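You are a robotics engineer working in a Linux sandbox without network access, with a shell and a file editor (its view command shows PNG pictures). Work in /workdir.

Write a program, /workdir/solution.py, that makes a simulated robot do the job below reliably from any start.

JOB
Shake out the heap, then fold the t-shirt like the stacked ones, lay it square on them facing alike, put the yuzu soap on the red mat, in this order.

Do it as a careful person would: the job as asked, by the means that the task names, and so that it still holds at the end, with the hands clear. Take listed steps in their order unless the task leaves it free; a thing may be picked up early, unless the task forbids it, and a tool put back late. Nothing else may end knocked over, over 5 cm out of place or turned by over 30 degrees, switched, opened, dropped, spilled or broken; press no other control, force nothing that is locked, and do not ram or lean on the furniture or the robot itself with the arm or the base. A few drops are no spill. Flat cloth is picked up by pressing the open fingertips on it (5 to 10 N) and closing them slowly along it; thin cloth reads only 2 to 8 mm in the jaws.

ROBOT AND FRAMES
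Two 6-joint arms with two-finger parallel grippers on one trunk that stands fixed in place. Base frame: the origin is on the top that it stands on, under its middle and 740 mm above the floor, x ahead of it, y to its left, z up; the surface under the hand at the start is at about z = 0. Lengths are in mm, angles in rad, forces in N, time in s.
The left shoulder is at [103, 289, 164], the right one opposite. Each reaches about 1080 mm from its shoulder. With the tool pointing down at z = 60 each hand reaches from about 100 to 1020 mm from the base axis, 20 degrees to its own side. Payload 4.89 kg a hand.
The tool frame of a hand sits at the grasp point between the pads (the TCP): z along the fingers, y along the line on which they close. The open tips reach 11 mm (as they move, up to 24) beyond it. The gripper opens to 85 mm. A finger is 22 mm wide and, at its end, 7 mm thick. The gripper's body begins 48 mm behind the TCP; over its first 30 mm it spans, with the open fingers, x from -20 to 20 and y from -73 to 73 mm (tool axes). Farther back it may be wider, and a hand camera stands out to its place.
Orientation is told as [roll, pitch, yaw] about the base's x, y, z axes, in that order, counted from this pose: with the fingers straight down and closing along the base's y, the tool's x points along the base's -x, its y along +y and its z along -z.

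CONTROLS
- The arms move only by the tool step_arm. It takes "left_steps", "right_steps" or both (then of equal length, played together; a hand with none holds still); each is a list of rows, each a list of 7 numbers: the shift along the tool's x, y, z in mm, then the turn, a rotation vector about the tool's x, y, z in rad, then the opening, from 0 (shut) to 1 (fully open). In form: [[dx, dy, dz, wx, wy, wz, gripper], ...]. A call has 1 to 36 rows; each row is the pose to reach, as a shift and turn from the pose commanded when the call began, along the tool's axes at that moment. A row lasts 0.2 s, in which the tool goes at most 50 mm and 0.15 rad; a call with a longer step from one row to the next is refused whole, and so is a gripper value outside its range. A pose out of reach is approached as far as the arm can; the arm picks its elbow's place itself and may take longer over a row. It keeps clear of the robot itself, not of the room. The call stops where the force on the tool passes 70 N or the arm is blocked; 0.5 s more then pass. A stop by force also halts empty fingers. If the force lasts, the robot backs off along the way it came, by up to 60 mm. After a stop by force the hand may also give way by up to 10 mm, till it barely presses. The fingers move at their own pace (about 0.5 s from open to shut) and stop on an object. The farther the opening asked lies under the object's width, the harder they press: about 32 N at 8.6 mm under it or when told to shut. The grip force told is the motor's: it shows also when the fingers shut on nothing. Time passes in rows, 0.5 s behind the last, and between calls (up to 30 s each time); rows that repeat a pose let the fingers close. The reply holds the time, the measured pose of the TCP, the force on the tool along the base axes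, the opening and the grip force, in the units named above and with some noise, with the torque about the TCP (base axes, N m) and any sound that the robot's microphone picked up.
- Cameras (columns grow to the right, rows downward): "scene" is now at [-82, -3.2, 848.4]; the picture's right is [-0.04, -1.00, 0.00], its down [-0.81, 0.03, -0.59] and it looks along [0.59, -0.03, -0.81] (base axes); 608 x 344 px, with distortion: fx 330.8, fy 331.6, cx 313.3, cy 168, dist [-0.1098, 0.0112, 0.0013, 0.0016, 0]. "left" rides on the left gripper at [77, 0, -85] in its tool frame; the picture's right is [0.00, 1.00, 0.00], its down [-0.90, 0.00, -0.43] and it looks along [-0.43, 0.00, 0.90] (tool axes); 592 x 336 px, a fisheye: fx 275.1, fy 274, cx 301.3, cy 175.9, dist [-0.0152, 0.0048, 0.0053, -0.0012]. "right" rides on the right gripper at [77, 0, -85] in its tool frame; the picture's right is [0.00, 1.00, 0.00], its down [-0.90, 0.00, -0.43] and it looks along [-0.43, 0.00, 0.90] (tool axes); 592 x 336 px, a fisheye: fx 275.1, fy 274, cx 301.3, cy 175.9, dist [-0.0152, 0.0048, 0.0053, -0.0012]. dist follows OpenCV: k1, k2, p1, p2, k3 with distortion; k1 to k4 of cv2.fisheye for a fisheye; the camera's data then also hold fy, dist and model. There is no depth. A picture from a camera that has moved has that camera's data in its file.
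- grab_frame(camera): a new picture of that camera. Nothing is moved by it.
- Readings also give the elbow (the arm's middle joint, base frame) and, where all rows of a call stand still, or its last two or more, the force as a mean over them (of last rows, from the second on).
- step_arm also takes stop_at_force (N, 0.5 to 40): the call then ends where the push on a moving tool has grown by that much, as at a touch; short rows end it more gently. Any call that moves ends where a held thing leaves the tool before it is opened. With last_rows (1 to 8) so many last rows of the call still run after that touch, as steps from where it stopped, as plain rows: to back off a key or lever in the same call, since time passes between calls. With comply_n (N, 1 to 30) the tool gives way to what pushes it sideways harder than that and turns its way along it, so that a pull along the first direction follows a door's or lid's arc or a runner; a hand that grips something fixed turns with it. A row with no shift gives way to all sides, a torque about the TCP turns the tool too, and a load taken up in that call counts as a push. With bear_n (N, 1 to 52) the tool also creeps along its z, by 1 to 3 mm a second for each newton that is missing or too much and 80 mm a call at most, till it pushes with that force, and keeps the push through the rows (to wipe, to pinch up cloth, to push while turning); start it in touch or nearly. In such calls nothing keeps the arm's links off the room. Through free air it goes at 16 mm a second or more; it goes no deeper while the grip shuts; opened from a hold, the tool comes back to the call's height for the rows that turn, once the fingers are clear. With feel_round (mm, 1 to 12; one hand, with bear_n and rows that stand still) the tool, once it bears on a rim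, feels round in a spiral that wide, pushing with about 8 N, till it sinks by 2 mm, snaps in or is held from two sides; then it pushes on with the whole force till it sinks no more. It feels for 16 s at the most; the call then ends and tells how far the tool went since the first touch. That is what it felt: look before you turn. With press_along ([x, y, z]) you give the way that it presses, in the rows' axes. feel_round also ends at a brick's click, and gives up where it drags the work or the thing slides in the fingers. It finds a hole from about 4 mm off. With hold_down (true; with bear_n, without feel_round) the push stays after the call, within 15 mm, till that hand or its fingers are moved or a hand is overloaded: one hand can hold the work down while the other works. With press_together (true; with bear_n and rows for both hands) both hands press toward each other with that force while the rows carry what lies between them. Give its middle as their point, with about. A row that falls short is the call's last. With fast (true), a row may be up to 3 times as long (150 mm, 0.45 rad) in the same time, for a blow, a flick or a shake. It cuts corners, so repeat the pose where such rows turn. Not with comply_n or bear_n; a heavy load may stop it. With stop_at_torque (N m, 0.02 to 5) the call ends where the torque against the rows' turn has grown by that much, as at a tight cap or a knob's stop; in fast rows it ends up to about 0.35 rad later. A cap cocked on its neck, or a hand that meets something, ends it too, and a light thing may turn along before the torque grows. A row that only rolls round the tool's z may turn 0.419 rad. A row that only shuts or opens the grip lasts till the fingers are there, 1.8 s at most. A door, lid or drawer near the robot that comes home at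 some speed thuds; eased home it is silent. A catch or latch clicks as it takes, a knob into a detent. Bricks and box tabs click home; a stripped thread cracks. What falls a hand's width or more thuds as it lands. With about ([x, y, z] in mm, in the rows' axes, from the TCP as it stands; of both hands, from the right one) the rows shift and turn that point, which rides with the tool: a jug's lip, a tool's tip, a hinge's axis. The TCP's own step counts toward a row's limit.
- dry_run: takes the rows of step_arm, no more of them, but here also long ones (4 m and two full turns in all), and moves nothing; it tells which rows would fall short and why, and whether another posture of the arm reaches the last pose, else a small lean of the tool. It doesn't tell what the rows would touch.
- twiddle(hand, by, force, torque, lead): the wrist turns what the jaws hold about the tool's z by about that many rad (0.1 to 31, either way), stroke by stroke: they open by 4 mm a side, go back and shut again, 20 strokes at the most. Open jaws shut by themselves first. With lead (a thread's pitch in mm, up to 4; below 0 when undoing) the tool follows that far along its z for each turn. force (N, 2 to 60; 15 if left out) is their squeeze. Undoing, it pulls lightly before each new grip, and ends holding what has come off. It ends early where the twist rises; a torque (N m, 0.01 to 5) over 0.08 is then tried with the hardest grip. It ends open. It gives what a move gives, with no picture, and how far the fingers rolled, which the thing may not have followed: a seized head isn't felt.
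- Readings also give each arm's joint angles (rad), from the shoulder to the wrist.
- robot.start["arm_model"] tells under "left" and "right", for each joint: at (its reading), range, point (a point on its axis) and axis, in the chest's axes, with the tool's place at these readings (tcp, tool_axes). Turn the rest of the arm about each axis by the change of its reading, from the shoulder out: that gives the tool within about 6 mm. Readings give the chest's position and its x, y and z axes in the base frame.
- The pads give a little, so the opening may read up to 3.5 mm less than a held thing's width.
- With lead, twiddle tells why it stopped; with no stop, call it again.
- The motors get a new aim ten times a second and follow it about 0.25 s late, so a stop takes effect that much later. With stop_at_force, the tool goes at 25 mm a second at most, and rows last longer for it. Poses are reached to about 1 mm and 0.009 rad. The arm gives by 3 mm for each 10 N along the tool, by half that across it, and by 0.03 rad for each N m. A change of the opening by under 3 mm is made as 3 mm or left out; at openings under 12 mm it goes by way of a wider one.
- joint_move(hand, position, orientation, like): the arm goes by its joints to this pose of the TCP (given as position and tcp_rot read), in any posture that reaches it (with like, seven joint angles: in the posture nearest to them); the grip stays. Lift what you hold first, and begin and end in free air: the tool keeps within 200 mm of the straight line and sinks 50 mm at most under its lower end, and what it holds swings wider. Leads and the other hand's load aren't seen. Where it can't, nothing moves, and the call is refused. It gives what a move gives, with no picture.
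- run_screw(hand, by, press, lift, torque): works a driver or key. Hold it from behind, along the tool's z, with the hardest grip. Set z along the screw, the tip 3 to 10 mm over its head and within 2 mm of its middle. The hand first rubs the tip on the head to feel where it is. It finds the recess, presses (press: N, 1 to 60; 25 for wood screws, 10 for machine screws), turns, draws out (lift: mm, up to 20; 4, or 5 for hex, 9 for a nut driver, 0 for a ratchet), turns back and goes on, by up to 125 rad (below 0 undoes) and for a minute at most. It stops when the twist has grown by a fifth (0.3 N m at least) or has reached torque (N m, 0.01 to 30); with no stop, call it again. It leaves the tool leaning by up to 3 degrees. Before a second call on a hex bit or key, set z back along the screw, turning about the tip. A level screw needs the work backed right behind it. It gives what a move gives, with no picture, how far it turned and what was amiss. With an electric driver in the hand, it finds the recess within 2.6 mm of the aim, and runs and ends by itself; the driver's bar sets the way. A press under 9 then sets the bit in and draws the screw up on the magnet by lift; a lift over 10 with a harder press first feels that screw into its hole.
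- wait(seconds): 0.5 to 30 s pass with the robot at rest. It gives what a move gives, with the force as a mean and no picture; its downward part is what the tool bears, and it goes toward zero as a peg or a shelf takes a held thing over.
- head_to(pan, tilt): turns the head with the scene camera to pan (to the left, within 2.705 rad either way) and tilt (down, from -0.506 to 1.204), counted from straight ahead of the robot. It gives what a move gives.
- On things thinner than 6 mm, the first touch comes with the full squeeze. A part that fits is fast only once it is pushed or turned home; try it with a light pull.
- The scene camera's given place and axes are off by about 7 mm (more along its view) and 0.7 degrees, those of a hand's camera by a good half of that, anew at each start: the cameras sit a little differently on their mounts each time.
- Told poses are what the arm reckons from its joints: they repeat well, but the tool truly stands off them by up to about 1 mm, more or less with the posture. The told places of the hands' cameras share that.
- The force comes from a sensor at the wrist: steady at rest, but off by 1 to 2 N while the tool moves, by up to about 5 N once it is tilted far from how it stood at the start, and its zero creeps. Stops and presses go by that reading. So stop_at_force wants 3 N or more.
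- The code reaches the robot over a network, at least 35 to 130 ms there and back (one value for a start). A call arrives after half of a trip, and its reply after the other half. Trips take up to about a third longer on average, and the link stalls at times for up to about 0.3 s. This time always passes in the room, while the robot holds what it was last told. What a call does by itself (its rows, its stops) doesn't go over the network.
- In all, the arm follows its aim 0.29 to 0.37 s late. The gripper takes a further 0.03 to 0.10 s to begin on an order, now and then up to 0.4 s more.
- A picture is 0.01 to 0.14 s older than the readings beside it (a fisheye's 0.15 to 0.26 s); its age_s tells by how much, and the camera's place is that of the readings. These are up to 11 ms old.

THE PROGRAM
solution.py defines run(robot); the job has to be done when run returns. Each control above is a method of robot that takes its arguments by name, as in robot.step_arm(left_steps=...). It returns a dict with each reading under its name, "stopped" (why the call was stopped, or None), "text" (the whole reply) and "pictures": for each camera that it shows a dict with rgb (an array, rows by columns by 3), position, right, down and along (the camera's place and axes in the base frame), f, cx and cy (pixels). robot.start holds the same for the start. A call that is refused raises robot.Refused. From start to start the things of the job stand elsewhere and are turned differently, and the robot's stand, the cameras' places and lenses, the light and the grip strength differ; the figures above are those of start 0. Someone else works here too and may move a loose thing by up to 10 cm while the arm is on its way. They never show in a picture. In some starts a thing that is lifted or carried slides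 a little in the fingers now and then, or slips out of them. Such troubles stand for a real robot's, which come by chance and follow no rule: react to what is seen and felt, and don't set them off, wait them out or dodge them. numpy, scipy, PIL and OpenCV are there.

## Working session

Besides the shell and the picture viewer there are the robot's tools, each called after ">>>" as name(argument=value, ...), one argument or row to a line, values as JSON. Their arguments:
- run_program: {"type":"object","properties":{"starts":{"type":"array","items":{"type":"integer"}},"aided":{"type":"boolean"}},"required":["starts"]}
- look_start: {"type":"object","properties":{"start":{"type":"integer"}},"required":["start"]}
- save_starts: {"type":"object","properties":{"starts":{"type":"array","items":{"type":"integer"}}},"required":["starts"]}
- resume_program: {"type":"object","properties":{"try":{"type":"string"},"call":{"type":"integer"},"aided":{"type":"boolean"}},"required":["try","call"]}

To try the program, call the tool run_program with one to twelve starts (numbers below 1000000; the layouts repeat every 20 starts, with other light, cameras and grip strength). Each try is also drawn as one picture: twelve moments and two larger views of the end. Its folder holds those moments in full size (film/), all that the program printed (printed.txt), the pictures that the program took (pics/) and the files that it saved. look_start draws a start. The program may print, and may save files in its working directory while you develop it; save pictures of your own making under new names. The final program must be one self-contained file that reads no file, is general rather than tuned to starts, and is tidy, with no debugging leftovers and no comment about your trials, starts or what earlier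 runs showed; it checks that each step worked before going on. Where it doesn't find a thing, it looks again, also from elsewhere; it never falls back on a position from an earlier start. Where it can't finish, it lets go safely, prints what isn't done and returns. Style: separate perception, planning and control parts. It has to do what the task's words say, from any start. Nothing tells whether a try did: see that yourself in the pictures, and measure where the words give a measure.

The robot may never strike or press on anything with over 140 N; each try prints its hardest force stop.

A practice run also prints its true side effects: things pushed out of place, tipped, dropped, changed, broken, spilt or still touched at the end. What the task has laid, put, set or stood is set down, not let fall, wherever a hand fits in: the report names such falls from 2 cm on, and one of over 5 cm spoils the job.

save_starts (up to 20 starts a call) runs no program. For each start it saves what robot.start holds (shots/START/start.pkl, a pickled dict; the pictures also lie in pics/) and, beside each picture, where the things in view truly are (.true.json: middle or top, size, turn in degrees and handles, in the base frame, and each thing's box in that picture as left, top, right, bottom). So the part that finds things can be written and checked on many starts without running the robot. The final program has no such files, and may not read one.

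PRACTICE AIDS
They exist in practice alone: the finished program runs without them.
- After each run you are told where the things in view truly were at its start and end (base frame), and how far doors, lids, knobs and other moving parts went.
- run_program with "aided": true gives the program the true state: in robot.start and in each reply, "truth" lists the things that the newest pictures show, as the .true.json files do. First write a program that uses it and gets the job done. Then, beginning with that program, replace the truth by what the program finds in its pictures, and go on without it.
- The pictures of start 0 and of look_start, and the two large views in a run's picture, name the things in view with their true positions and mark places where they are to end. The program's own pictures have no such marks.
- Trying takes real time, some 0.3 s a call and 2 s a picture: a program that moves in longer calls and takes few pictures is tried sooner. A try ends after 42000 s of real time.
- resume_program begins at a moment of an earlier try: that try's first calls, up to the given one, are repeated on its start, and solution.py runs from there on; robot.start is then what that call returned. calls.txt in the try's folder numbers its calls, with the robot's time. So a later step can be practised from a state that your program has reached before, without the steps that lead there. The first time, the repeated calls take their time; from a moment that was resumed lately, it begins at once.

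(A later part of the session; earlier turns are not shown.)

```bash
cd /workdir/dev; cat src/c_plan.py src/d_control.py
```

```text
# ---------------------------------------------------------------- planning

Goal = namedtuple("Goal", "tip yaw lean opening", defaults=(None,) * 4)
Goal.__doc__ = """A hand's pose. tip lies between the fingertips, as high as the lower one. At yaw 0 the jaws close
along y. lean is the way and the angle by which the tips are swung out. What is None stays as it is."""
Leg = namedtuple("Leg", "goals pace rows", defaults=(45.0, 1))
Leg.__doc__ = """A straight way to a goal for each hand named, at pace mm a row and in at least so many rows."""
Pinch = namedtuple("Pinch", "anchor outward sideways inset")
Pinch.__doc__ = """One finger presses on the anchor, inset from the cloth's edge; the other sweeps in from outward.
At a corner, sideways points to its second edge."""

CREEP, SLOW, STEADY, BRISK, QUICK = 12.0, 25.0, 45.0, 70.0, 110.0
UPRIGHT = vec(0, 0)
INSET, CORNER_MARGIN, SWEEP = 27.0, 16.0, 18.0    # the outer finger starts SWEEP outside the edge
HOVER_Z = 90.0
LAYING_LEAN = 0.45

OUT_OF_VIEW = {LEFT: Goal(vec(400, 340, 400), 0.0, UPRIGHT, 30.0), RIGHT: Goal(vec(400, -130, 400), 0.0, UPRIGHT, 30.0)}
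ASIDE = {LEFT: Goal(vec(380, 610, 280), 0.0, UPRIGHT), RIGHT: Goal(vec(380, -330, 280), 0.0, UPRIGHT)}
HANGING_PLACE = vec(430, 110)
SOAP_REST = Box(vec(160, -170), heading(1.1), 100.0, 100.0)


def rest(rows=2):
    return Leg({}, rows=rows)


def closing_yaw(hand, way):
    """The yaw at which the jaws close along a way, with the hand's camera turned from the other hand."""
    middle = -SIDE[hand] * np.pi / 4
    return middle + wrap(angle_of(way) - np.pi / 2 - middle, np.pi)


def tip_pinch(points, direction):
    end, outward = tip_of(points, direction)
    return Pinch(end - 31 * outward, outward, None, 31.0)


def pinch_at(points, tip):
    near = points[norm(points - tip) < 55]
    return tip_pinch(near, unit(tip - near.mean(0)))


def corner_pinch(points, outward, sideways, inset=INSET, aim=None):
    """A pinch across the edge toward outward, at its corner toward sideways."""
    corner = points[np.argmax(points @ (outward + sideways if aim is None else aim))]
    guess = Pinch(corner - inset * outward - CORNER_MARGIN * sideways, outward, sideways, inset)
    return refit(guess, points) or guess


def end_pinches(points, outward, inset=INSET, left_way=LEFTWARD):
    """A pinch for each hand at the corners of the cloth's end toward outward."""
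    return share_out([corner_pinch(points, outward, way * left_of(outward), inset) for way in (1, -1)], left_way)


def side_pinches(points, axis, outward):
    """A pinch for each hand on one side of a flat shirt: at the corner of the hem and at the sleeve."""
    pinches = corner_pinch(points, outward, -axis), corner_pinch(points, outward, axis, aim=outward + 0.55 * axis)
    return share_out(pinches, -np.sign(outward[1]) * AHEAD)


def refit(pinch, points):
    """The pinch where these points of the cloth put it; None if they show no such edge near it."""
    near = points[norm(points - pinch.anchor) < 75]
    if len(near) < 100:
        return None
    if pinch.sideways is None:
        return tip_pinch(near, pinch.outward)
    anchor = pinch.anchor
    for way, gap in 2 * ((pinch.sideways, CORNER_MARGIN), (pinch.outward, pinch.inset)):
        reach = np.median(extent(near, anchor - 30 * way, way)) - 30
        anchor = anchor + way * (reach - gap if np.isfinite(reach) else 0)
    return pinch._replace(anchor=anchor) if norm(anchor - pinch.anchor) < 40 else None


def share_out(pinches, left_way=LEFTWARD):
    """Two pinches by hand: the left one takes that which lies farther along left_way."""
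    return dict(zip(HANDS, sorted(pinches, key=lambda pinch: -pinch.anchor @ left_way)))


def over_pinches(pinches, z, open_by=1.0):
    openings = {hand: open_by * (pinch.inset + SWEEP) for hand, pinch in pinches.items()}
    return {hand: Goal(at(pinch.anchor + pinch.outward * (openings[hand] / 2 + 1), z), closing_yaw(hand, pinch.outward),
                       UPRIGHT, openings[hand]) for hand, pinch in pinches.items()}


def closing_legs(pinches, z):
    """The jaws close while the finger on the anchor stays in its place."""
    return [Leg(over_pinches(pinches, z, open_by)) for open_by in np.linspace(1, 0, 8)[1:]]


def shifted(goals, by, opening=None):
    return {hand: Goal(goal.tip + by, opening=opening) for hand, goal in goals.items()}


def shaking_legs(goals):
    return [Leg(shifted(goals, vec(swing, 0, -0.7 * abs(swing))), QUICK) for swing in (50, -50, 50, 0)]


def trailing_legs(hand, holds, z):
    """One hand lifts the shirt, shakes it and, from height z, draws it out on the table; the other lets go."""
    other, side = OTHER[hand], SIDE[hand]
    top = {hand: Goal(vec(430, 100 - 240 * side, 690), 0.0, vec(0, -1.1 * side))}
    end = vec(430, 420, 120) if hand == LEFT else vec(430, -160, 170)
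    return [Leg({hand: Goal(at(holds, 120)), other: Goal(opening=40.0)}, BRISK, 2),
            Leg({hand: Goal(at((holds + top[hand].tip[:2]) / 2, 400), 0.0, vec(0, -0.6 * side)), other: ASIDE[other]}, BRISK),
            Leg(top, BRISK), *shaking_legs(top), Leg({hand: Goal(at(top[hand].tip, z))}, BRISK),
            Leg({hand: Goal(end, lean=vec(0, -0.5 * side)), other: OUT_OF_VIEW[other]}, 60.0), rest(1)]


class Span(namedtuple("Span", "width twists")):
    """Both hands on one edge: how far apart they are, and each one's yaw against the way that they face."""

    @classmethod
    def of(cls, goals):
        across = (goals[LEFT].tip - goals[RIGHT].tip)[:2]
        facing = angle_of(-left_of(across))
        return cls(norm(across), {hand: goals[hand].yaw - facing for hand in HANDS})

    def goals(self, middle, z, forward=AHEAD, lean=0.0):
        """The hands side by side, their tips swung back by lean."""
        return {hand: Goal(at(middle + SIDE[hand] * self.width / 2 * left_of(forward), z),
                           angle_of(forward) + self.twists[hand], -lean * forward) for hand in HANDS}


def roomy_place(room, wish, forward, needs):
    """The place near a wish from which each point (along, across, margin) has its margin of free table around it."""
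    along, across, margins = np.transpose(needs)
    places = Grid(wish - 100, wish + 101, 5.0).points.reshape(-1, 2)
    points = places[:, None] + along[:, None] * forward + across[:, None] * left_of(forward)
    lack = np.maximum(margins - TABLE.sample(room, points), 0).sum(1)
    return places[np.argmin(norm(places - wish) + 5 * lack)]


def laying_legs(span, length, end, forward, floor=0.0, drag=30.0):
    """A cloth that hangs by length is laid forward, and dragged a little so that it ends taut."""
    return [Leg(span.goals(end - (length + drag) * forward, floor + length + 12, forward, 0.3), 55.0), rest(3),
            Leg(span.goals(end - 0.6 * drag * forward, floor + 22, forward, LAYING_LEAN), 40.0),
            Leg(span._replace(width=span.width - 4).goals(end, floor + 11, forward, LAYING_LEAN), CREEP)]


def turning_legs(span, length):
    """A hanging cloth is turned by a quarter and put down, so that the held edge lies ahead, free to be taken anew."""
    middle, forward = vec(455, 170), -LEFTWARD
    return [Leg(span.goals(middle, length + 25, heading(-np.pi / 4)), BRISK),
            Leg(span.goals(middle, length + 25, forward), BRISK),
            Leg(span.goals(middle - 10 * forward, 240, forward, 0.2), BRISK),
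            Leg(span.goals(middle + 195 * forward, 22, forward, LAYING_LEAN)),
            Leg(span._replace(width=span.width - 4).goals(middle + 215 * forward, 11, forward, LAYING_LEAN), CREEP)]


def leaving_legs(goals, forward):
    """The jaws open and draw off forward, so that the edge slides from them and falls flat."""
    return [Leg(shifted(goals, at(10 * forward, 0), 30.0), rows=2),
            Leg(shifted(goals, at(45 * forward, LEAVING_RISE)), 18.0),
            Leg({hand: Goal(goal.tip + at(35 * forward, 110), lean=UPRIGHT) for hand, goal in goals.items()}, BRISK)]


LEAVING_RISE = 14.0


def folding_legs(goals, radii, inward, z, rise):
    """Each hand swings inward over a fold line that lies its radius away, and comes down at height z."""
    steps = 8 if max(radii.values()) < 150 else 12
    return [Leg({hand: Goal(at(goal.tip[:2] + inward * radii[hand] * (1 - np.cos(np.pi * share)),
                               3 + (z - 3) * share + rise * radii[hand] * np.sin(np.pi * share)),
                            lean=-inward * LAYING_LEAN * share) for hand, goal in goals.items()})
            for share in np.arange(1, steps + 1) / steps]


def lifting_legs(goals, inward, length):
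    """A folded shirt is drawn up by one end without dragging the other."""
    return [Leg(shifted(goals, at(inward * length * share, length * share ** 0.8)), 35.0) for share in (0.1, 0.4, 0.7, 1.0)]


def way_round_heap(points):
    """Places on the near side of the heap."""
    near, left = max(points[:, 0].min() - 50, 190), max(points[:, 1].max() + 50, 300)
    return [vec(420, left), vec(near + 60, left - 40), vec(near, left - 140), vec(near, 0)]


def way_round_stack(stack, mat):
    """Places on the near side of the stack."""
    before = -stack.length / 2 - 45
    return [stack.point(before, stack.width / 2), stack.point(before, stack.local(mat.centre)[1] + 30)]


def carrying_legs(hand, foot, start, way, target, z):
    """A low carry along that part of a way which still lies ahead; it ends squared to the target."""
    ahead = [place for place in way if norm(place - target.centre) < norm(start - target.centre)]
    return [Leg({hand: Goal(at(start, z))}), *(Leg({hand: Goal(at(place, z), angle_of(place - foot[:2]))}) for place in ahead),
            Leg({hand: Goal(at(target.centre, z), closing_yaw(hand, left_of(target.axis)))})]


# ----------------------------------------------------------------- control

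FULL_OPENING, FINGER_WIDTH, FINGER_THICKNESS = 85.0, 22.0, 7.0
TCP_TO_WRIST = 242.0
NEAREST, FARTHEST, ARM_LENGTH, ARM_OFFSET, WRIST_OFFSET = 262.0, 905.0, 785.0, 127.0, 100.0
YAW_RANGE = 2.95
ROW_SHIFT, ROW_TURN, FAST_FACTOR, MOST_ROWS = 49.0, 0.145, 3.0, 36


def tool_axes(yaw=0.0, lean=UPRIGHT):
    upright = Rotation.from_euler("z", yaw).as_matrix() @ np.diag([-1.0, 1.0, -1.0])
    return Rotation.from_rotvec([lean[1], -lean[0], 0.0]).as_matrix() @ upright


def tip_reach(opening):
    """How far the fingertips reach beyond the TCP at this opening."""
    return np.sqrt(57.15 ** 2 - (opening / 2 - 5) ** 2) - 33.0


def tcp_pose(goal):
    axes = tool_axes(goal.yaw, goal.lean)
    drop = abs(axes[2, 0]) * FINGER_WIDTH / 2 + abs(axes[2, 1]) * (goal.opening / 2 + FINGER_THICKNESS)
    return goal.tip + vec(0, 0, drop) - tip_reach(goal.opening) * axes[:, 2], axes


def within_reach(goal, foot, side):
    """The goal with the least change of lean and yaw that lets the arm on this foot get there."""
    def wrists(leans):
        angles = norm(leans)[:, None]
        along = np.hstack([leans * np.sinc(angles / np.pi), -np.cos(angles)])
        return goal.tip - (TCP_TO_WRIST + tip_reach(goal.opening)) * along - foot

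    def excess(leans):
        wrist = wrists(leans)
        farthest = np.hypot(WRIST_OFFSET + np.sqrt(np.maximum(ARM_LENGTH ** 2 - wrist[:, 2] ** 2, 0)), ARM_OFFSET)
        radius = norm(wrist[:, :2])
        return radius - np.clip(radius, NEAREST, np.minimum(farthest, FARTHEST))

    helpful = unit(goal.tip[:2] - foot[:2]) * np.sign(excess(goal.lean[None])[0])
    leans = goal.lean * np.linspace(1, 0 if goal.lean @ helpful < 0 else 1, 40)[:, None]
    pitch = heading(goal.yaw)    # leaning this way keeps both fingertips level
    way = unit(0.8 * pitch * (pitch @ helpful) + 0.2 * helpful)
    leans = np.vstack([leans, leans[-1] + way * np.linspace(0, 0.9, 90)[:, None]])
    lean = leans[np.argmin(abs(excess(leans)))]
    wrist = wrists(lean[None])[0, :2]
    swing = angle_of(wrist) + side * np.arcsin(min(ARM_OFFSET / norm(wrist), 1))
    return goal._replace(lean=lean, yaw=np.clip(goal.yaw, swing - YAW_RANGE, swing + YAW_RANGE))


class Arms:
    """Moves both hands along legs and keeps the newest readings."""

    def __init__(self, robot):
        self.robot = robot
        self.reading = robot.start
        self.feet = {hand: self.links(hand)[1] for hand in HANDS}
        self.sent = {hand: self._measured(hand) for hand in HANDS}
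        self.aim = {}
        for hand, (position, axes) in self.sent.items():
            opening = min(self.opening(hand), FULL_OPENING)
            self.aim[hand] = Goal(position + tip_reach(opening) * axes[:, 2], angle_of(-axes[:2, 0]), UPRIGHT, opening)

    def time(self):
        return self.reading["time_s"]

    def opening(self, hand):
        return float(self.reading[hand + "_gripper_width"])

    def holds(self, hand):
        """Whether the jaws are told to shut and have something between them."""
        return self.aim[hand].opening < 1 and self.opening(hand) > 0.6

    def links(self, hand):
        """Points along an arm, from its foot to the TCP, as a chain of straight links."""
        model = self.robot.start["arm_model"][hand]
        turn, shift = np.eye(3), vec(*self.reading["chest position"])
        points = []
        for point, axis, zero, now in zip(model["point"], model["axis"], model["at"], self.reading[hand + "_joint angles"]):
            points.append(turn @ point + shift)
            step = Rotation.from_rotvec(turn @ axis * (now - zero)).as_matrix()
            turn, shift = step @ turn, step @ (shift - points[-1]) + points[-1]
        foot, shoulder, _, elbow, wrist, knuckle, _ = points
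        inward = shoulder - foot
        position, axes = self._measured(hand)
        return [at(foot, 0), foot, foot + 1.15 * inward, shoulder, elbow + inward, elbow, wrist, knuckle,
                position - TCP_TO_WRIST * axes[:, 2], position]

    def picture(self, camera):
        return self.robot.grab_frame(camera=camera)["pictures"][camera]

    def turn_head(self, pan, tilt):
        if norm(vec(pan, tilt) - self.reading["head pan, tilt"]) > 0.03:
            self.reading = self.robot.head_to(pan=pan, tilt=tilt)

    def move(self, *legs, **options):
        """Follows the legs. Tells whether a touch that was asked for ended them; any other stop is a failure."""
        fast = max(leg.pace for leg in legs) > STEADY
        path = self._path(legs, FAST_FACTOR if fast else 1.0)
        if fast:
            options["fast"] = True
        for indices in np.array_split(np.arange(len(path)), -(-len(path) // MOST_ROWS)):
            rows = path[indices[0]:indices[-1] + 1]
            self.reading = self.robot.step_arm(**self._steps(rows), **options)
            stopped = self.reading["stopped"]
            missed = max([self._update_aim(hand, rows, "bear_n" in options) for hand in rows[0]])
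            if stopped and "stop_at_force" in options and "as was asked" in stopped:
                return True
            if stopped or missed > 25:
                raise Failed(stopped or "a hand did not get where it was sent")
        return False

    def _measured(self, hand):
        turn = Rotation.from_euler("xyz", self.reading[hand + "_tcp_rot"]).as_matrix()
        return vec(*self.reading[hand + "_position"]), turn @ tool_axes()

    def _row(self, hand, start, end, share):
        goal = Goal(*(a + share * (b - a) for a, b in zip(start, end)))
        return goal, tcp_pose(within_reach(goal, self.feet[hand], SIDE[hand]))

    def _path(self, legs, factor):
        """For each row, the goal and the TCP's pose of each hand that the legs name."""
        hands = [hand for hand in HANDS if any(hand in leg.goals for leg in legs)] or HANDS
        path = [{hand: (self.aim[hand], self.sent[hand]) for hand in hands}]
        for leg in legs:
            start = {hand: path[-1][hand][0] for hand in hands}
            end = {hand: Goal(*(old if new is None else new for old, new in zip(goal, leg.goals.get(hand, Goal()))))
                   for hand, goal in start.items()}
            need = max(max(norm(end[h].tip - start[h].tip),
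                           330 * np.hypot(end[h].yaw - start[h].yaw, norm(end[h].lean - start[h].lean))) for h in hands)
            count = max(leg.rows, int(np.ceil(need / leg.pace)))
            for share in np.arange(1, count + 1) / count:
                path += self._bridge(path[-1], {h: self._row(h, start[h], end[h], share) for h in hands}, factor)
        return path[1:]

    @staticmethod
    def _bridge(before, after, factor):
        """The row after, led in by as many rows as the limits on a row's step ask for."""
        steps = {hand: (position - before[hand][1][0], Rotation.from_matrix(before[hand][1][1].T @ axes).as_rotvec())
                 for hand, (_, (position, axes)) in after.items()}
        need = max(max(norm(shift) / ROW_SHIFT, norm(turn) / ROW_TURN) for shift, turn in steps.values())
        count = int(need / factor) + 1
        return [{hand: (after[hand][0], (before[hand][1][0] + share * shift,
                                         before[hand][1][1] @ Rotation.from_rotvec(share * turn).as_matrix()))
                 for hand, (shift, turn) in steps.items()} for share in np.arange(1, count + 1) / count]

    def _steps(self, rows):
        steps = {}
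        for hand in rows[0]:
            origin, frame = self.sent[hand]
            steps[hand + "_steps"] = [
                [*(frame.T @ (position - origin)).tolist(), *Rotation.from_matrix(frame.T @ axes).as_rotvec().tolist(),
                 float(np.clip(goal.opening / FULL_OPENING, 0, 1))] for goal, (position, axes) in (row[hand] for row in rows)]
        return steps

    def _update_aim(self, hand, rows, crept):
        """Notes where the hand now stands commanded, and tells by how much it missed its last row."""
        measured = self._measured(hand)
        goal, pose = rows[-1][hand]
        missed = norm(measured[0] - pose[0])
        if self.reading["stopped"]:
            goal, pose = min((row[hand] for row in rows), key=lambda row: norm(measured[0] - row[1][0]))
        cut_short = self.reading["stopped"] or missed > 25 or "short by" in self.reading["text"]
        at_ease = (len(rows) > 1 and norm(pose[0] - rows[-2][hand][1][0]) < 0.5
                   and norm(vec(*self.reading[hand + "_ft_force"])) < 3)
        if cut_short or crept:
            goal = goal._replace(tip=goal.tip + measured[0] - pose[0])
        self.aim[hand], self.sent[hand] = goal, measured if cut_short or crept or at_ease else pose
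        return missed
```

```bash
cd /workdir/dev; cat src/e_job.py
```

```text
class Eyes:
    """Takes pictures and hands them to the perception."""

    def __init__(self, arms):
        self.arms = arms
        self.free = np.ones(TABLE.shape, bool)    # the table's top less the tray

    def scene(self, *heights):
        picture, links = self.arms.picture("scene"), [self.arms.links(hand) for hand in HANDS]
        return [View(picture, TABLE, TABLE.lifted(z), links) for z in heights]

    def close_up(self, hand, centre, reach, *heights):
        picture, grid = self.arms.picture(hand), Grid(centre - reach, centre + reach, 1.5)
        return [View(picture, grid, grid.lifted(z)) for z in heights]

    def shirt(self):
        view, = self.scene(CLOTH_Z)
        cloths = view.cloths(self.free)
        return Shirt(TABLE.points[cloths[0]], TABLE.outline(cloths[0]), view.prints(cloths[0])) if cloths else None

    def cloth_near(self, hand, place):
        view, = self.close_up(hand, place, 110, CLOTH_Z)
        cloths = view.cloths(TABLE.sample(self.free, view.grid.points) > 0.5)
        return view.grid.points[cloths[0]] if cloths else np.empty((0, 2))

    def hanging_print(self):
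        """Whether the shirt that hangs between the hands shows its print to the robot."""
        grid = Grid((0, HANGING_PLACE[1] - 200), (500, HANGING_PLACE[1] + 200), 2.5)
        points = grid.lifted(HANGING_PLACE[0])[..., ::-1]
        view = View(self.arms.picture("scene"), grid, points, [self.arms.links(hand) for hand in HANDS])
        return any(view.prints(cloth) for cloth in view.cloths()[:1])


# --------------------------------------------------------------------- job

HEAD_POSES = ((0.08, 1.03), (-0.2, 0.95), (0.35, 0.95))
TIME_LIMIT = 900.0
TWO_LAYERS, ALL_LAYERS = 1.8, 5.0    # least readings of the jaws on the shirt, and on the folded shirt
SHIRT_LENGTH, SHIRT_WIDTH, SLEEVE_SPAN = 475.0, 345.0, 520.0
UNTWISTED = {LEFT: 0.0, RIGHT: 0.0}


class Job:
    """The steps of the job. Each stage of the shirt's way checks how it lies, acts, and returns the next stage."""

    def __init__(self, robot):
        self.arms = Arms(robot)
        self.eyes = Eyes(self.arms)
        self.table = self.room = self.stack = self.mat = None
        self.lays = 0

    # Looking.

    def survey(self):
        """Finds the table, the mat, the stack and the tray."""
        self.arms.move(Leg(OUT_OF_VIEW, QUICK))
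        for pose in HEAD_POSES:
            self.arms.turn_head(*pose)
            ground, mat_level, tray_level, stack_level = self.eyes.scene(0.0, MAT_Z, TRAY_Z, STACK_Z)
            self.table = find_table(ground)
            self.mat = self.table is not None and find_mat(mat_level, self.table)
            self.stack, _ = self.mat and find_stack(stack_level, self.mat.centre) or (None, None)
            if self.stack:
                tray = find_tray(tray_level, self.stack, self.mat, self.table)
                self.eyes.free = self.table & ~TABLE.fill(tray.corners(5)) & (TABLE.points[..., 0] > 110)
                self.room = ndimage.distance_transform_edt(self.eyes.free) * TABLE.cell
                return
        raise Failed("the stack and the mat were not found")

    def look_at_shirt(self):
        for goals, pose in zip((OUT_OF_VIEW, ASIDE, ASIDE), HEAD_POSES):
            self.arms.move(Leg(goals, QUICK), rest(1))
            self.arms.turn_head(*pose)
            shirt = self.eyes.shirt()
            if shirt:
                return shirt
        raise Failed("the shirt was not found")

    def look_at_stack(self):
        """Measures the stack and the mat from above; tells where the top shirt's print lies."""
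        for back, z in ((0, 390), (60, 430), (-40, 350)):
            above = Goal(at(self.stack.point(-back), z), angle_of(self.stack.axis), UPRIGHT, FULL_OPENING)
            self.arms.move(Leg({RIGHT: above}, BRISK), rest(2))
            stack_level, mat_level = self.eyes.close_up(RIGHT, self.stack.centre, 330, STACK_Z, MAT_Z)
            self.mat = find_mat(mat_level) or self.mat
            found = find_stack(stack_level, self.stack.centre)
            if found:
                return found
        raise Failed("no squarely folded shirt shows on top of the stack")

    # Handling the soap.

    def search_soap(self, hand, places):
        for place in places:
            self.arms.move(Leg({hand: Goal(at(place, 260), 0.0, UPRIGHT, 75.0)}, BRISK), rest(2))
            soap = find_soap(*self.eyes.close_up(hand, place, 240, SOAP_Z))
            if soap:
                return soap
        raise Failed("the soap was not found")

    def take_soap(self, hand, soap):
        """Comes down in steps, follows the soap where it is seen anew, and grips it across its width."""
        for z in (110, 55, 55, 55):
            above = Goal(at(soap.centre, z), closing_yaw(hand, left_of(soap.axis)), UPRIGHT, 75.0)
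            self.arms.move(Leg({hand: above}, BRISK), rest(2))
            before, soap = soap, find_soap(*self.eyes.close_up(hand, soap.centre, 170, SOAP_Z)) or soap
            if z < 100 and norm(soap.centre - before.centre) < 10:
                break
        self.arms.move(Leg({hand: Goal(at(soap.centre, 42), closing_yaw(hand, left_of(soap.axis)))}))
        if self.arms.move(Leg({hand: Goal(at(soap.centre, 5))}), stop_at_force=5):
            if self.arms.aim[hand].tip[2] > 14:
                raise Failed("a finger came down on the soap")
            self.arms.move(Leg(shifted({hand: self.arms.aim[hand]}, vec(0, 0, 4))))
        for opening in (33.0, 19.0):
            self.arms.move(Leg({hand: Goal(opening=opening)}), rest(1))
            if opening + 2 < self.arms.opening(hand) < 45:
                return
        raise Failed("the jaws did not close on the soap")

    def move_soap(self, hand, place, way, target, z):
        """Carries the soap at height z and sets it down; takes it up again till it is seen within the target."""
        for _ in range(6):
            soap = self.search_soap(hand, [place, place + 110 * AHEAD, place + 120 * LEFTWARD, place - 120 * LEFTWARD])
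            goal = target()
            if (abs(goal.local(soap.centre)) < vec(goal.length, goal.width) / 2 - 30).all():
                return
            try:
                self.take_soap(hand, soap)
                self.arms.move(*carrying_legs(hand, self.arms.feet[hand], self.arms.aim[hand].tip[:2], way, goal, z))
                self.arms.move(Leg({hand: Goal(at(goal.centre, -2))}), stop_at_force=4)
            except Failed:
                pass
            place = self.arms.aim[hand].tip[:2]
            self.arms.move(Leg({hand: Goal(opening=65.0)}), rest(1), Leg({hand: Goal(at(place, 100))}))
        raise Failed("the soap could not be put in its place")

    def park_soap(self):
        """The soap lies where the shirt has to be spread, so it waits at a place that both hands reach."""
        heap = self.look_at_shirt()
        soap = find_soap(*self.eyes.scene(SOAP_Z), self.table)
        soap = soap or self.search_soap(LEFT, [vec(x, y) for y in (400, 150) for x in (600, 400)])
        self.move_soap(LEFT, soap.centre, way_round_heap(heap.points), lambda: SOAP_REST, 22)

    def put_soap_on_mat(self):
        def mat():
            self.mat = find_mat(*self.eyes.close_up(RIGHT, self.mat.centre, 200, MAT_Z)) or self.mat
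            return self.mat

        self.move_soap(RIGHT, SOAP_REST.centre, way_round_stack(self.stack, self.mat), mat, 42)

    # Handling the shirt.

    def pinch(self, pinches, least=TWO_LAYERS):
        """Pinches up the cloth at each place, as the hand's own camera sees it; an empty hand tries again."""
        idle = {hand: ASIDE[hand] for hand in HANDS if not self.arms.holds(hand)}
        self.arms.move(Leg({**idle, **over_pinches(pinches, 170)}, QUICK))
        for _ in range(3):
            self.arms.move(Leg(over_pinches(pinches, HOVER_Z), BRISK), rest(2))
            pinches = {hand: refit(pinch, self.eyes.cloth_near(hand, pinch.anchor)) or pinch for hand, pinch in pinches.items()}
            self.arms.move(Leg(over_pinches(pinches, 24)), Leg(over_pinches(pinches, 4), SLOW))
            self.arms.move(rest(2), *closing_legs(pinches, 4), bear_n=7)
            pinches = {hand: pinch for hand, pinch in pinches.items() if self.arms.opening(hand) < least}
            if not pinches:
                return
            self.arms.move(Leg(over_pinches(pinches, 10), rows=2))
        raise Failed("the jaws did not get hold of the cloth")

    def trail(self, hand):
        """Shakes the shirt in one hand and trails it over the table; gives a pinch at what hung lowest."""
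        for z in (690, 440):
            self.arms.move(*trailing_legs(hand, self.arms.aim[hand].tip[:2], z))
            shirt = self.eyes.shirt()
            pinch = shirt and tip_pinch(shirt.points, -SIDE[hand] * LEFTWARD)
            if pinch and norm(pinch.anchor - self.arms.aim[hand].tip[:2]) > 190:
                return pinch
        raise Failed("the shirt does not hang out")

    def hang(self, length, twists=None):
        """Lifts the shirt by both hands, draws it taut between them and shakes it."""
        span, z = Span.of(self.arms.aim), length + 26
        span = Span(max(span.width - 12, 200), twists or span.twists)
        self.arms.move(Leg(shifted(self.arms.aim, vec(0, 0, 70)), BRISK), Leg(span.goals(HANGING_PLACE, z), BRISK), rest(1))
        if not self.arms.move(Leg(span._replace(width=640).goals(HANGING_PLACE, z)), stop_at_force=3):
            raise Failed("the shirt did not come taut between the hands")
        span = span._replace(width=Span.of(self.arms.aim).width - 9)
        goals = span.goals(HANGING_PLACE, z)
        self.arms.move(Leg(goals), *shaking_legs(goals), rest(1))
        return span

    def lay(self, span, length, wish, forward, needs=()):
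        """Lays the hanging shirt out on the free part of the table, with the held edge near a wished place."""
        end = roomy_place(self.room, wish, forward, [(INSET, way * span.width / 2, 35) for way in (1, -1)] + list(needs))
        self.arms.move(*laying_legs(span, length, end, forward))
        self.arms.move(*leaving_legs(self.arms.aim, forward))

    def fold(self, pinches, line, inward, z, rise):
        """Folds the cloth at the pinches over the line through a point."""
        radii = {hand: (line - pinch.anchor) @ inward for hand, pinch in pinches.items()}
        self.pinch(pinches)
        self.arms.move(*folding_legs(self.arms.aim, radii, inward, z, rise), rest(1))
        self.arms.move(*leaving_legs(self.arms.aim, inward))

    def put_down(self):
        """Whatever the hands still hold is set down in the middle of the table."""
        self.arms.move(Leg({hand: Goal(at(goal.tip, max(goal.tip[2], 120))) for hand, goal in self.arms.aim.items()}))
        holding = [hand for hand in HANDS if self.arms.holds(hand)]
        span = Span(200.0 if len(holding) == 2 else 0.0, UNTWISTED)
        self.arms.move(Leg({hand: ASIDE[hand]._replace(opening=40.0) for hand in HANDS if hand not in holding}, BRISK))
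        for z, opening in ((560, None), (40, None), (45, 40.0), (200, None)) if holding else ():
            goals = span.goals(vec(470, 150), z)
            self.arms.move(Leg({hand: goals[hand]._replace(opening=opening) for hand in holding}, BRISK, 2))

    # The stages of the shirt's way.

    def shake_out(self):
        shirt = self.look_at_shirt()
        return self.spread_across(shirt, find_jutting_end(shirt), 2)

    def spread_across(self, shirt, tip, regrasps):
        """The hands take turns at the shirt's lowest end, which brings them to two far corners, and lay it out."""
        hand = RIGHT if tip[1] < 300 else LEFT
        self.pinch({hand: pinch_at(shirt.points, tip)})
        for _ in range(regrasps):
            self.pinch({OTHER[hand]: self.trail(hand)})
            hand = OTHER[hand]
        self.lay(self.hang(340, UNTWISTED), 340, vec(655, 140), AHEAD)
        return self.spread_by_sleeves

    def spread_by_sleeves(self):
        """Laid out by its sleeves, the shirt shows both corners of its hem."""
        shirt = self.look_at_shirt()
        sleeve = find_free_sleeve(shirt.outline)
        if not sleeve:
            return self.shake_out
        tip, way = sleeve
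        other, _ = tip_of(shirt.points[shirt.points[:, 0] > shirt.points[:, 0].max() - 70], way)
        if norm(other - tip) < 0.85 * SLEEVE_SPAN:
            return self.spread_across(shirt, tip, 1)
        self.pinch(share_out([pinch_at(shirt.points, end) for end in (tip, other)]))
        span, forward = self.hang(370, UNTWISTED), heading(0.2)
        if span.width < 0.8 * SLEEVE_SPAN:
            raise Failed("the hands do not hold the sleeves")
        self.lay(span, 370, vec(660, 140), forward, [(-370, -SHIRT_WIDTH / 2, 40)])
        self.lays = 0
        return lambda: self.spread_by_hem(self.look_at_shirt(), forward)

    def spread_by_hem(self, shirt, axis, left_way=LEFTWARD):
        """Lays the shirt flat on its front with the collar toward the robot, after a half turn if it needs one."""
        self.lays += 1
        self.pinch(end_pinches(shirt.points, -axis, left_way=left_way))
        length = SHIRT_LENGTH - 12
        span = self.hang(length)
        if self.lays > 4 or not 0.7 < span.width / SHIRT_WIDTH < 1.1:
            raise Failed("the shirt does not come flat by its hem")
        if self.eyes.hanging_print():
            self.arms.move(*turning_legs(span, length))
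            self.arms.move(*leaving_legs(self.arms.aim, -LEFTWARD))
            return lambda: self.spread_by_hem(self.look_at_shirt(), LEFTWARD, -AHEAD)
        self.lay(span, length, vec(655, 110), AHEAD, [(-350, -240, 15)])
        return self.fold_sides

    def fold_sides(self):
        """Folds both sides in, sleeves and all, to the width of the stacked shirts."""
        shirt = self.look_at_shirt()
        body, unevenness = measure_body(shirt.points, -AHEAD) or (None, None)
        if not body or shirt.prints or body.length < SHIRT_LENGTH - 17 or body.width < SHIRT_WIDTH - 17 or unevenness > 18:
            return self.spread_by_hem(shirt, -AHEAD)
        left = -left_of(body.axis)
        middle = body.point(0, body.local(find_neck(shirt.points, body))[1] / 2)
        self.fold(side_pinches(shirt.points, body.axis, left), middle + left * self.stack.width / 2, -left, 12, 0.78)
        shirt = self.look_at_shirt()
        edge = np.median(extent(shirt.points, middle, left, np.linspace(-190, 190, 11)))
        if not abs(edge - self.stack.width / 2) < 45:
            raise Failed("the first side did not fold over")
        line = middle + left * (edge - self.stack.width)
        self.fold(side_pinches(shirt.points, body.axis, -left), line, left, 15, 0.78)
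        return lambda: self.fold_in_half(body.axis)

    def fold_in_half(self, axis):
        shirt = self.look_at_shirt()
        strip, _ = measure_body(shirt.points, axis, np.linspace(40, 400, 13)) or (None, None)
        if not strip or abs(strip.width - self.stack.width) > 50:
            raise Failed("the second side did not fold over")
        outward = strip.axis if VARIANT != 1 else -strip.axis
        self.fold(end_pinches(shirt.points, outward, 30.0), strip.point(-5), -outward, 20, 0.6)
        return lambda: self.put_on_stack(-strip.axis)

    def put_on_stack(self, axis):
        """Carries the folded shirt by two corners and lays it on the stack, collar on collar."""
        shirt = self.look_at_shirt()
        packet, _ = measure_body(shirt.points, axis) or (None, None)
        if not packet or abs(packet.length - self.stack.length) > 70:
            raise Failed("the shirt did not fold in half")
        self.stack, emblem = self.look_at_stack()
        outward, inset = packet.axis if VARIANT == 0 else -packet.axis, 38.0 if VARIANT != 2 else 28.0
        pinches = end_pinches(shirt.points, outward, inset)
        along, across = packet.local(np.mean([pinch.anchor for pinch in pinches.values()], 0))
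        self.pinch(pinches, TWO_LAYERS)
        span, length = Span.of(self.arms.aim), packet.length / 2 + abs(along)
        forward = self.stack.axis if VARIANT != 2 else -self.stack.axis
        end = self.stack.point(0, across) + abs(along) * forward
        self.arms.move(*lifting_legs(self.arms.aim, -outward, length))
        if VARIANT == 2:
            span = Span(span.width, span.twists)
            self.arms.move(Leg(shifted(self.arms.aim, vec(0, 0, 75))), Leg(span.goals(end - length * forward, length + 80, -forward)))
            self.arms.move(*back_laying_legs(span, length, end, forward, 46.0, 15.0))
        else:
            self.arms.move(Leg(shifted(self.arms.aim, vec(0, 0, 75))), Leg(span.goals(end - length * forward, length + 80, forward)))
            self.arms.move(*laying_legs(span, length, end, forward, 46.0, 15.0))
        self.arms.move(*leaving_legs(self.arms.aim, forward))
        self.arms.move(Leg({hand: Goal(at(goal.tip, 260)) for hand, goal in self.arms.aim.items()}, BRISK), Leg(OUT_OF_VIEW, QUICK))
        return None

    def fold_and_stack(self):
        stage, restarts = self.shake_out, 0
        while stage:
            if self.arms.time() > TIME_LIMIT or restarts > 8:
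                raise Failed("the shirt did not come right")
            try:
                stage = stage()
            except Failed:
                self.put_down()
                stage, restarts = self.shake_out, restarts + 1

    def check_stack(self):
        try:
            pile, emblem = self.look_at_stack()
        except Failed:
            pass

    def withdraw(self):
        self.arms.move(Leg({hand: Goal(at(goal.tip, max(goal.tip[2], 260)), opening=60.0) for hand, goal in self.arms.aim.items()}, BRISK))


def back_laying_legs(span, length, end, forward, floor=0.0, drag=30.0):
    return [Leg(span.goals(end - (length + drag) * forward, floor + length + 12, -forward, -0.3), 55.0), rest(3),
            Leg(span.goals(end - 0.6 * drag * forward, floor + 22, -forward, -LAYING_LEAN), 40.0),
            Leg(span._replace(width=span.width - 4).goals(end, floor + 11, -forward, -LAYING_LEAN), CREEP)]


def run(robot):
    job = Job(robot)
    steps = [("find the stack and the mat", job.survey), ("clear the soap out of the way", job.park_soap),
             ("shake out, fold and stack the t-shirt", job.fold_and_stack), ("check", job.check_stack),
             ("put the soap on the mat", job.put_soap_on_mat)]
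    while steps:
        try:
            steps[0][1]()
        except (Failed, robot.Refused) as reason:
            print(f"Not done: {'; '.join(name for name, _ in steps)}. Reason: {reason}.")
            break
        steps.pop(0)
    job.withdraw()
```

```bash
cd /workdir/dev; cat src/x_dev.py build.sh pv.py tl.py story.py; ls /workdir /workdir/*/ | head -120
```

```text
import pickle, time, sys, traceback
STARTS=%STARTS%
_run=run
def run(robot):
    G=globals(); t0=time.time(); f=open('log.txt','w'); S={'n':0,'T':{},'job':None}
    p=vec(*robot.start['left_position'],*robot.start['right_position']); idx=int(np.argmin([norm(p-q) for q in np.array(STARTS)]))
    np.set_printoptions(precision=2,suppress=True,linewidth=250)
    def log(*a): print(*a,file=f,flush=True)
    def where():
        fr=sys._getframe(); names=[]
        while fr:
            if isinstance(fr.f_locals.get('self'),Job) and fr.f_code.co_name not in('<lambda>','<dictcomp>','fold_and_stack'): names.append(fr.f_code.co_name); S['job']=fr.f_locals['self']
            fr=fr.f_back
        return '.'.join(names[::-1])
    def truth(r):
        for t in r.get('truth') or []:
            k=t['name']
            if k.startswith('folded'): k+=str(int(t.get('centre',t.get('top',[0,0,0]))[2]//12))
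            S['T'][k]=t
    class Proxy:
        start=robot.start; Refused=robot.Refused; head_to=staticmethod(robot.head_to)
        def step_arm(s,**k):
            r=robot.step_arm(**k)
            log(f"  t={r['time_s']} real={time.time()-t0:.0f} {where()}",*[f"{h[0]}:{np.round(r[h+'_position'])} F{np.round(r[h+'_ft_force'])} w{r[h+'_gripper_width']}" for h in HANDS],str(r['stopped'] or '')[:110],*[l[:200] for l in r['text'].split('\n') if 'sound' in l or 'short by' in l])
            return r
        def grab_frame(s,camera,tag=''):
            r=robot.grab_frame(camera=camera); truth(r); S['n']+=1; w=where(); A=S['job'].arms; name=f"d{S['n']:03d}_{w}{tag}_{camera}"
            pickle.dump(dict(pic=r['pictures'][camera],truth=dict(S['T']),reading={k:v for k,v in A.reading.items() if k not in('pictures','text')},links=[A.links(h) for h in HANDS]),open(name+'.pkl','wb'))
            t=S['T'].get('blue t-shirt'); log('PIC',name,*([t.get('lies_open'),t.get('own_corners'),t.get('neck')] if t and camera=='scene' else []))
            return r
    P=Proxy(); truth(robot.start)
    def show(v):
        if isinstance(v,np.ndarray): return str(v) if v.size<5 else '..'
        if isinstance(v,(tuple,list)): return '('+' '.join(map(show,v))+')'
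        if isinstance(v,dict): return '{'+' '.join(k[0]+':'+show(x) for k,x in v.items())+'}'
        return f'{v:.2f}' if isinstance(v,float) else str(v)
    def watch(owner,name,before=None,after=None,tell=True):
        g=G[name] if owner is None else getattr(owner,name)
        def w(*a,**k):
            if before: before()
            r=g(*a,**k)
            if tell: log('=',name,show(r))
            if after: after()
            return r
        G.__setitem__(name,w) if owner is None else setattr(owner,name,w)
    pics=lambda tag,*cams:lambda:[P.grab_frame(c,tag) for c in cams]
    late=lambda fn:lambda:fn() if any(k in where() for k in('fold','put_on','hem')) else None
    for n in('find_mat','find_soap','find_stack','find_tray','measure_body','find_neck','find_free_sleeve','find_jutting_end','roomy_place','end_pinches','side_pinches'): watch(None,n)
    g=refit
    def refit2(pinch,points):
        r=g(pinch,points)
        if sys._getframe(1).f_code.co_name!='corner_pinch': log('= refit',show(pinch.anchor),'->',r and show(r.anchor-pinch.anchor))
        return r
    G['refit']=refit2
    watch(Job,'hang',after=pics('+hang','scene')); watch(Eyes,'hanging_print')
    watch(Job,'pinch',after=late(pics('+held',*HANDS)),tell=False)
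    watch(None,'leaving_legs',before=late(pics('+down','scene',*HANDS)),tell=False)
    for n in('laying_legs','back_laying_legs'): watch(None,n,before=lambda:'put_on' in where() and pics('+up','scene',RIGHT)(),tell=False)
    watch(Job,'withdraw',after=pics('+end','scene'),tell=False)
    Failed.__init__=lambda s,m:log('FAILED',where(),m)
    G.update(%SETTINGS%); log('idx',idx,%SETTINGS%)
    try: _run(P)
    except Exception: log(traceback.format_exc()); print(traceback.format_exc()[-600:])
    log('TRUTH',S['T'])
# build.sh final | build.sh dev 'dict(...)'
cd /workdir
python3 - "$@" <<'P'
import pickle,sys
t=''.join(open('dev/src/'+f+'.py').read() for f in 'a_base b_see c_plan d_control e_job'.split())
if sys.argv[1]=='dev':
    S=[]
    for i in range(20):
        s=pickle.load(open(f'shots/{i}/start.pkl','rb'));S.append(s['left_position']+s['right_position'])
    t+=open('dev/src/x_dev.py').read().replace('%STARTS%',str(S)).replace('%SETTINGS%',sys.argv[2])
open('solution.py','w').write(t)
P
"""pv.py out cols scale [plan:x0:y0:x1:y1:cell[:z]] patterns...  montage of pickled pictures"""
import sys,glob,pickle,cv2,numpy as np,re
sys.path.insert(0,'/workdir/dev')
from mont import mont
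exec(open('/workdir/dev/src/a_base.py').read())
def load(f): return pickle.load(open(f,'rb'))
def show(f,plan=None,z=5,marks=True):
    d=load(f);p=d['pic'];t=d['truth'].get('blue t-shirt') if d.get('truth') else None
    K=np.array(t['own_corners']+[t['neck']],float) if t and marks and 'own_corners' in t else []
    if plan is None:
        im=p['rgb'][...,::-1].copy();uv=project(p,K) if len(K) else []
    else:
        px=project(p,plan.lifted(z)).astype(np.float32);im=cv2.remap(p['rgb'],px[...,0],px[...,1],cv2.INTER_LINEAR)[::-1,::-1,::-1].copy()
        uv=(np.array(plan.shape)-1-(K[:,:2]-plan.low)/plan.cell)[:,::-1] if len(K) else []
    for k,q in enumerate(uv):
        if abs(q).max()<900: cv2.circle(im,tuple(np.round(q).astype(int).tolist()),3,[(0,0,255),(0,255,0),(255,0,255),(0,255,255),(255,255,255)][k],1)
    return im
def label(f):
    a,b=f.split('/')[-2:];b=b[:-4].replace('look_at_shirt','L').replace('spread_','').replace('_scene','').replace('shake_out.','')
    return a.split('start')[-1]+'/'+b[1:]
if __name__=='__main__':
    out,cols,scale,*pats=sys.argv[1:];plan=None;z=5
    if pats[0].startswith('plan'):
        v=[float(q) for q in pats[0].split(':')[1:]] or [150,-250,800,500,1.5];plan=Grid(v[:2],v[2:4],v[4]);pats=pats[1:];z=(v+[5])[5]
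    fs=[f for p in pats for f in sorted(glob.glob(('/workdir/runs/' if p[0]!='/' else '')+p+'.pkl'),key=lambda f:(len(f.split('/')[-2]),f))]
    mont([show(f,plan,z) for f in fs],out,int(cols),float(scale),[label(f) for f in fs])
import glob,pickle,json,sys
exec(open('/workdir/dev/src/a_base.py').read()+open('/workdir/dev/src/b_see.py').read())
from mont import mont
np.set_printoptions(precision=1,suppress=True,linewidth=200)
load=lambda f:pickle.load(open(f,'rb'))
files=lambda p:sorted(glob.glob('/workdir/runs/'+p+'.pkl'),key=lambda f:(len(f.split('/')[-2]),f))
name=lambda f:f.split('_start')[1][:-4]
def cloth_of(d):
    v=View(d['pic'],TABLE,TABLE.lifted(CLOTH_Z),d['links']);y=TABLE.points[...,1];x=TABLE.points[...,0]
    r=[c for c in v.cloths((x<830)&(x>110)&(y<560)) if TABLE.points[c][:,1].mean()>-200]
    return v,(r or v.cloths((y>-200)&(x>110)))[0]
G=Grid((130,-250),(830,550),2.)
def canvas(d,G=G):
    px=project(d['pic'],G.lifted(CLOTH_Z)).astype(np.float32);return cv2.remap(d['pic']['rgb'],px[...,0],px[...,1],cv2.INTER_LINEAR)[::-1,::-1,::-1].copy()
def uv(p,G=G): return tuple(np.round((np.array(G.shape)-1-(p-G.low)/G.cell)[::-1]).astype(int).tolist())
def dot(im,p,c,r=3,G=G): cv2.circle(im,uv(p,G),r,c,1)
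def line(im,p,q,c,G=G): cv2.line(im,uv(p,G),uv(q,G),c,1)
def poly(im,P,c,G=G): [line(im,p,q,c,G) for p,q in zip(P,np.roll(P,1,0))]
import sys,glob,re
for d in sorted(glob.glob(f'/workdir/runs/{sys.argv[1]}_start*'),key=lambda f:(len(f),f)):
    out=[];t=0;last=None
    for l in open(d+'/log.txt'):
        m=re.match(r'  t=([\d.]+) real=(\d+) (\S*)',l)
        if m:
            t=float(m[1]);real=m[2];st=[s for s in m[3].split('.') if s.startswith(('spread','fold_','put_','park','shake'))];st=st[-1] if st else last
            if st!=last: out.append(f'[{t:.0f} {st.replace("spread_","")}]');last=st
            if 'short by' in l: out.append('SHORT'+re.search(r'short by ([\d]+)',l)[1])
            if 'sound' in l: out.append('SOUND')
        if l.startswith('FAILED'): out.append('FAIL:'+' '.join(l.split()[2:])[:48].upper())
        if l.startswith('= hang '): out.append('hang'+l[8:11])
        if l.startswith('= hanging_print True'): out.append('PRINT')
        if l.startswith('= measure_body'): out.append('body'+'/'.join(re.findall(r'(\d+)\.\d+\)? ?',l.split(']')[-1])) if 'None' not in l else 'bodyNone')
        if l.startswith('Traceback'): out.append('CRASH')
    print(d.split('start')[1],'real',real,' '.join(out),'\n')
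/workdir:
__pycache__
dev
pics
runs
shots
solution.py
start0

/workdir/__pycache__/:
solution.cpython-313.pyc

/workdir/dev/:
a.png
b.png
build.sh
build_exp.sh
caps.py
e.py
kin.py
ld.py
lib0.py
m0.txt
m1.txt
mk.py
mock.py
mockout
mont.py
old
pv.py
src
story.py
t.py
t1.py
t2.py
t3.py
t4.py
t5.py
t6.py
t7.py
t8.py
tl.py

/workdir/pics/:

/workdir/runs/:
002_start1
003_start0
004_start0
004_start1
004_start8
005_start0
005_start1
005_start10
005_start11
005_start2
005_start3
005_start4
005_start5
005_start6
005_start7
005_start8
005_start9
006_start0
007_start10
007_start11
007_start12
007_start13
007_start14
007_start15
007_start16
007_start17
007_start18
007_start19
007_start8
007_start9

/workdir/shots/:
0
1
10
11
12
13
14
15
16
17
18
19
2
3
4
5
6
7
8
9

/workdir/start0/:
pics
```

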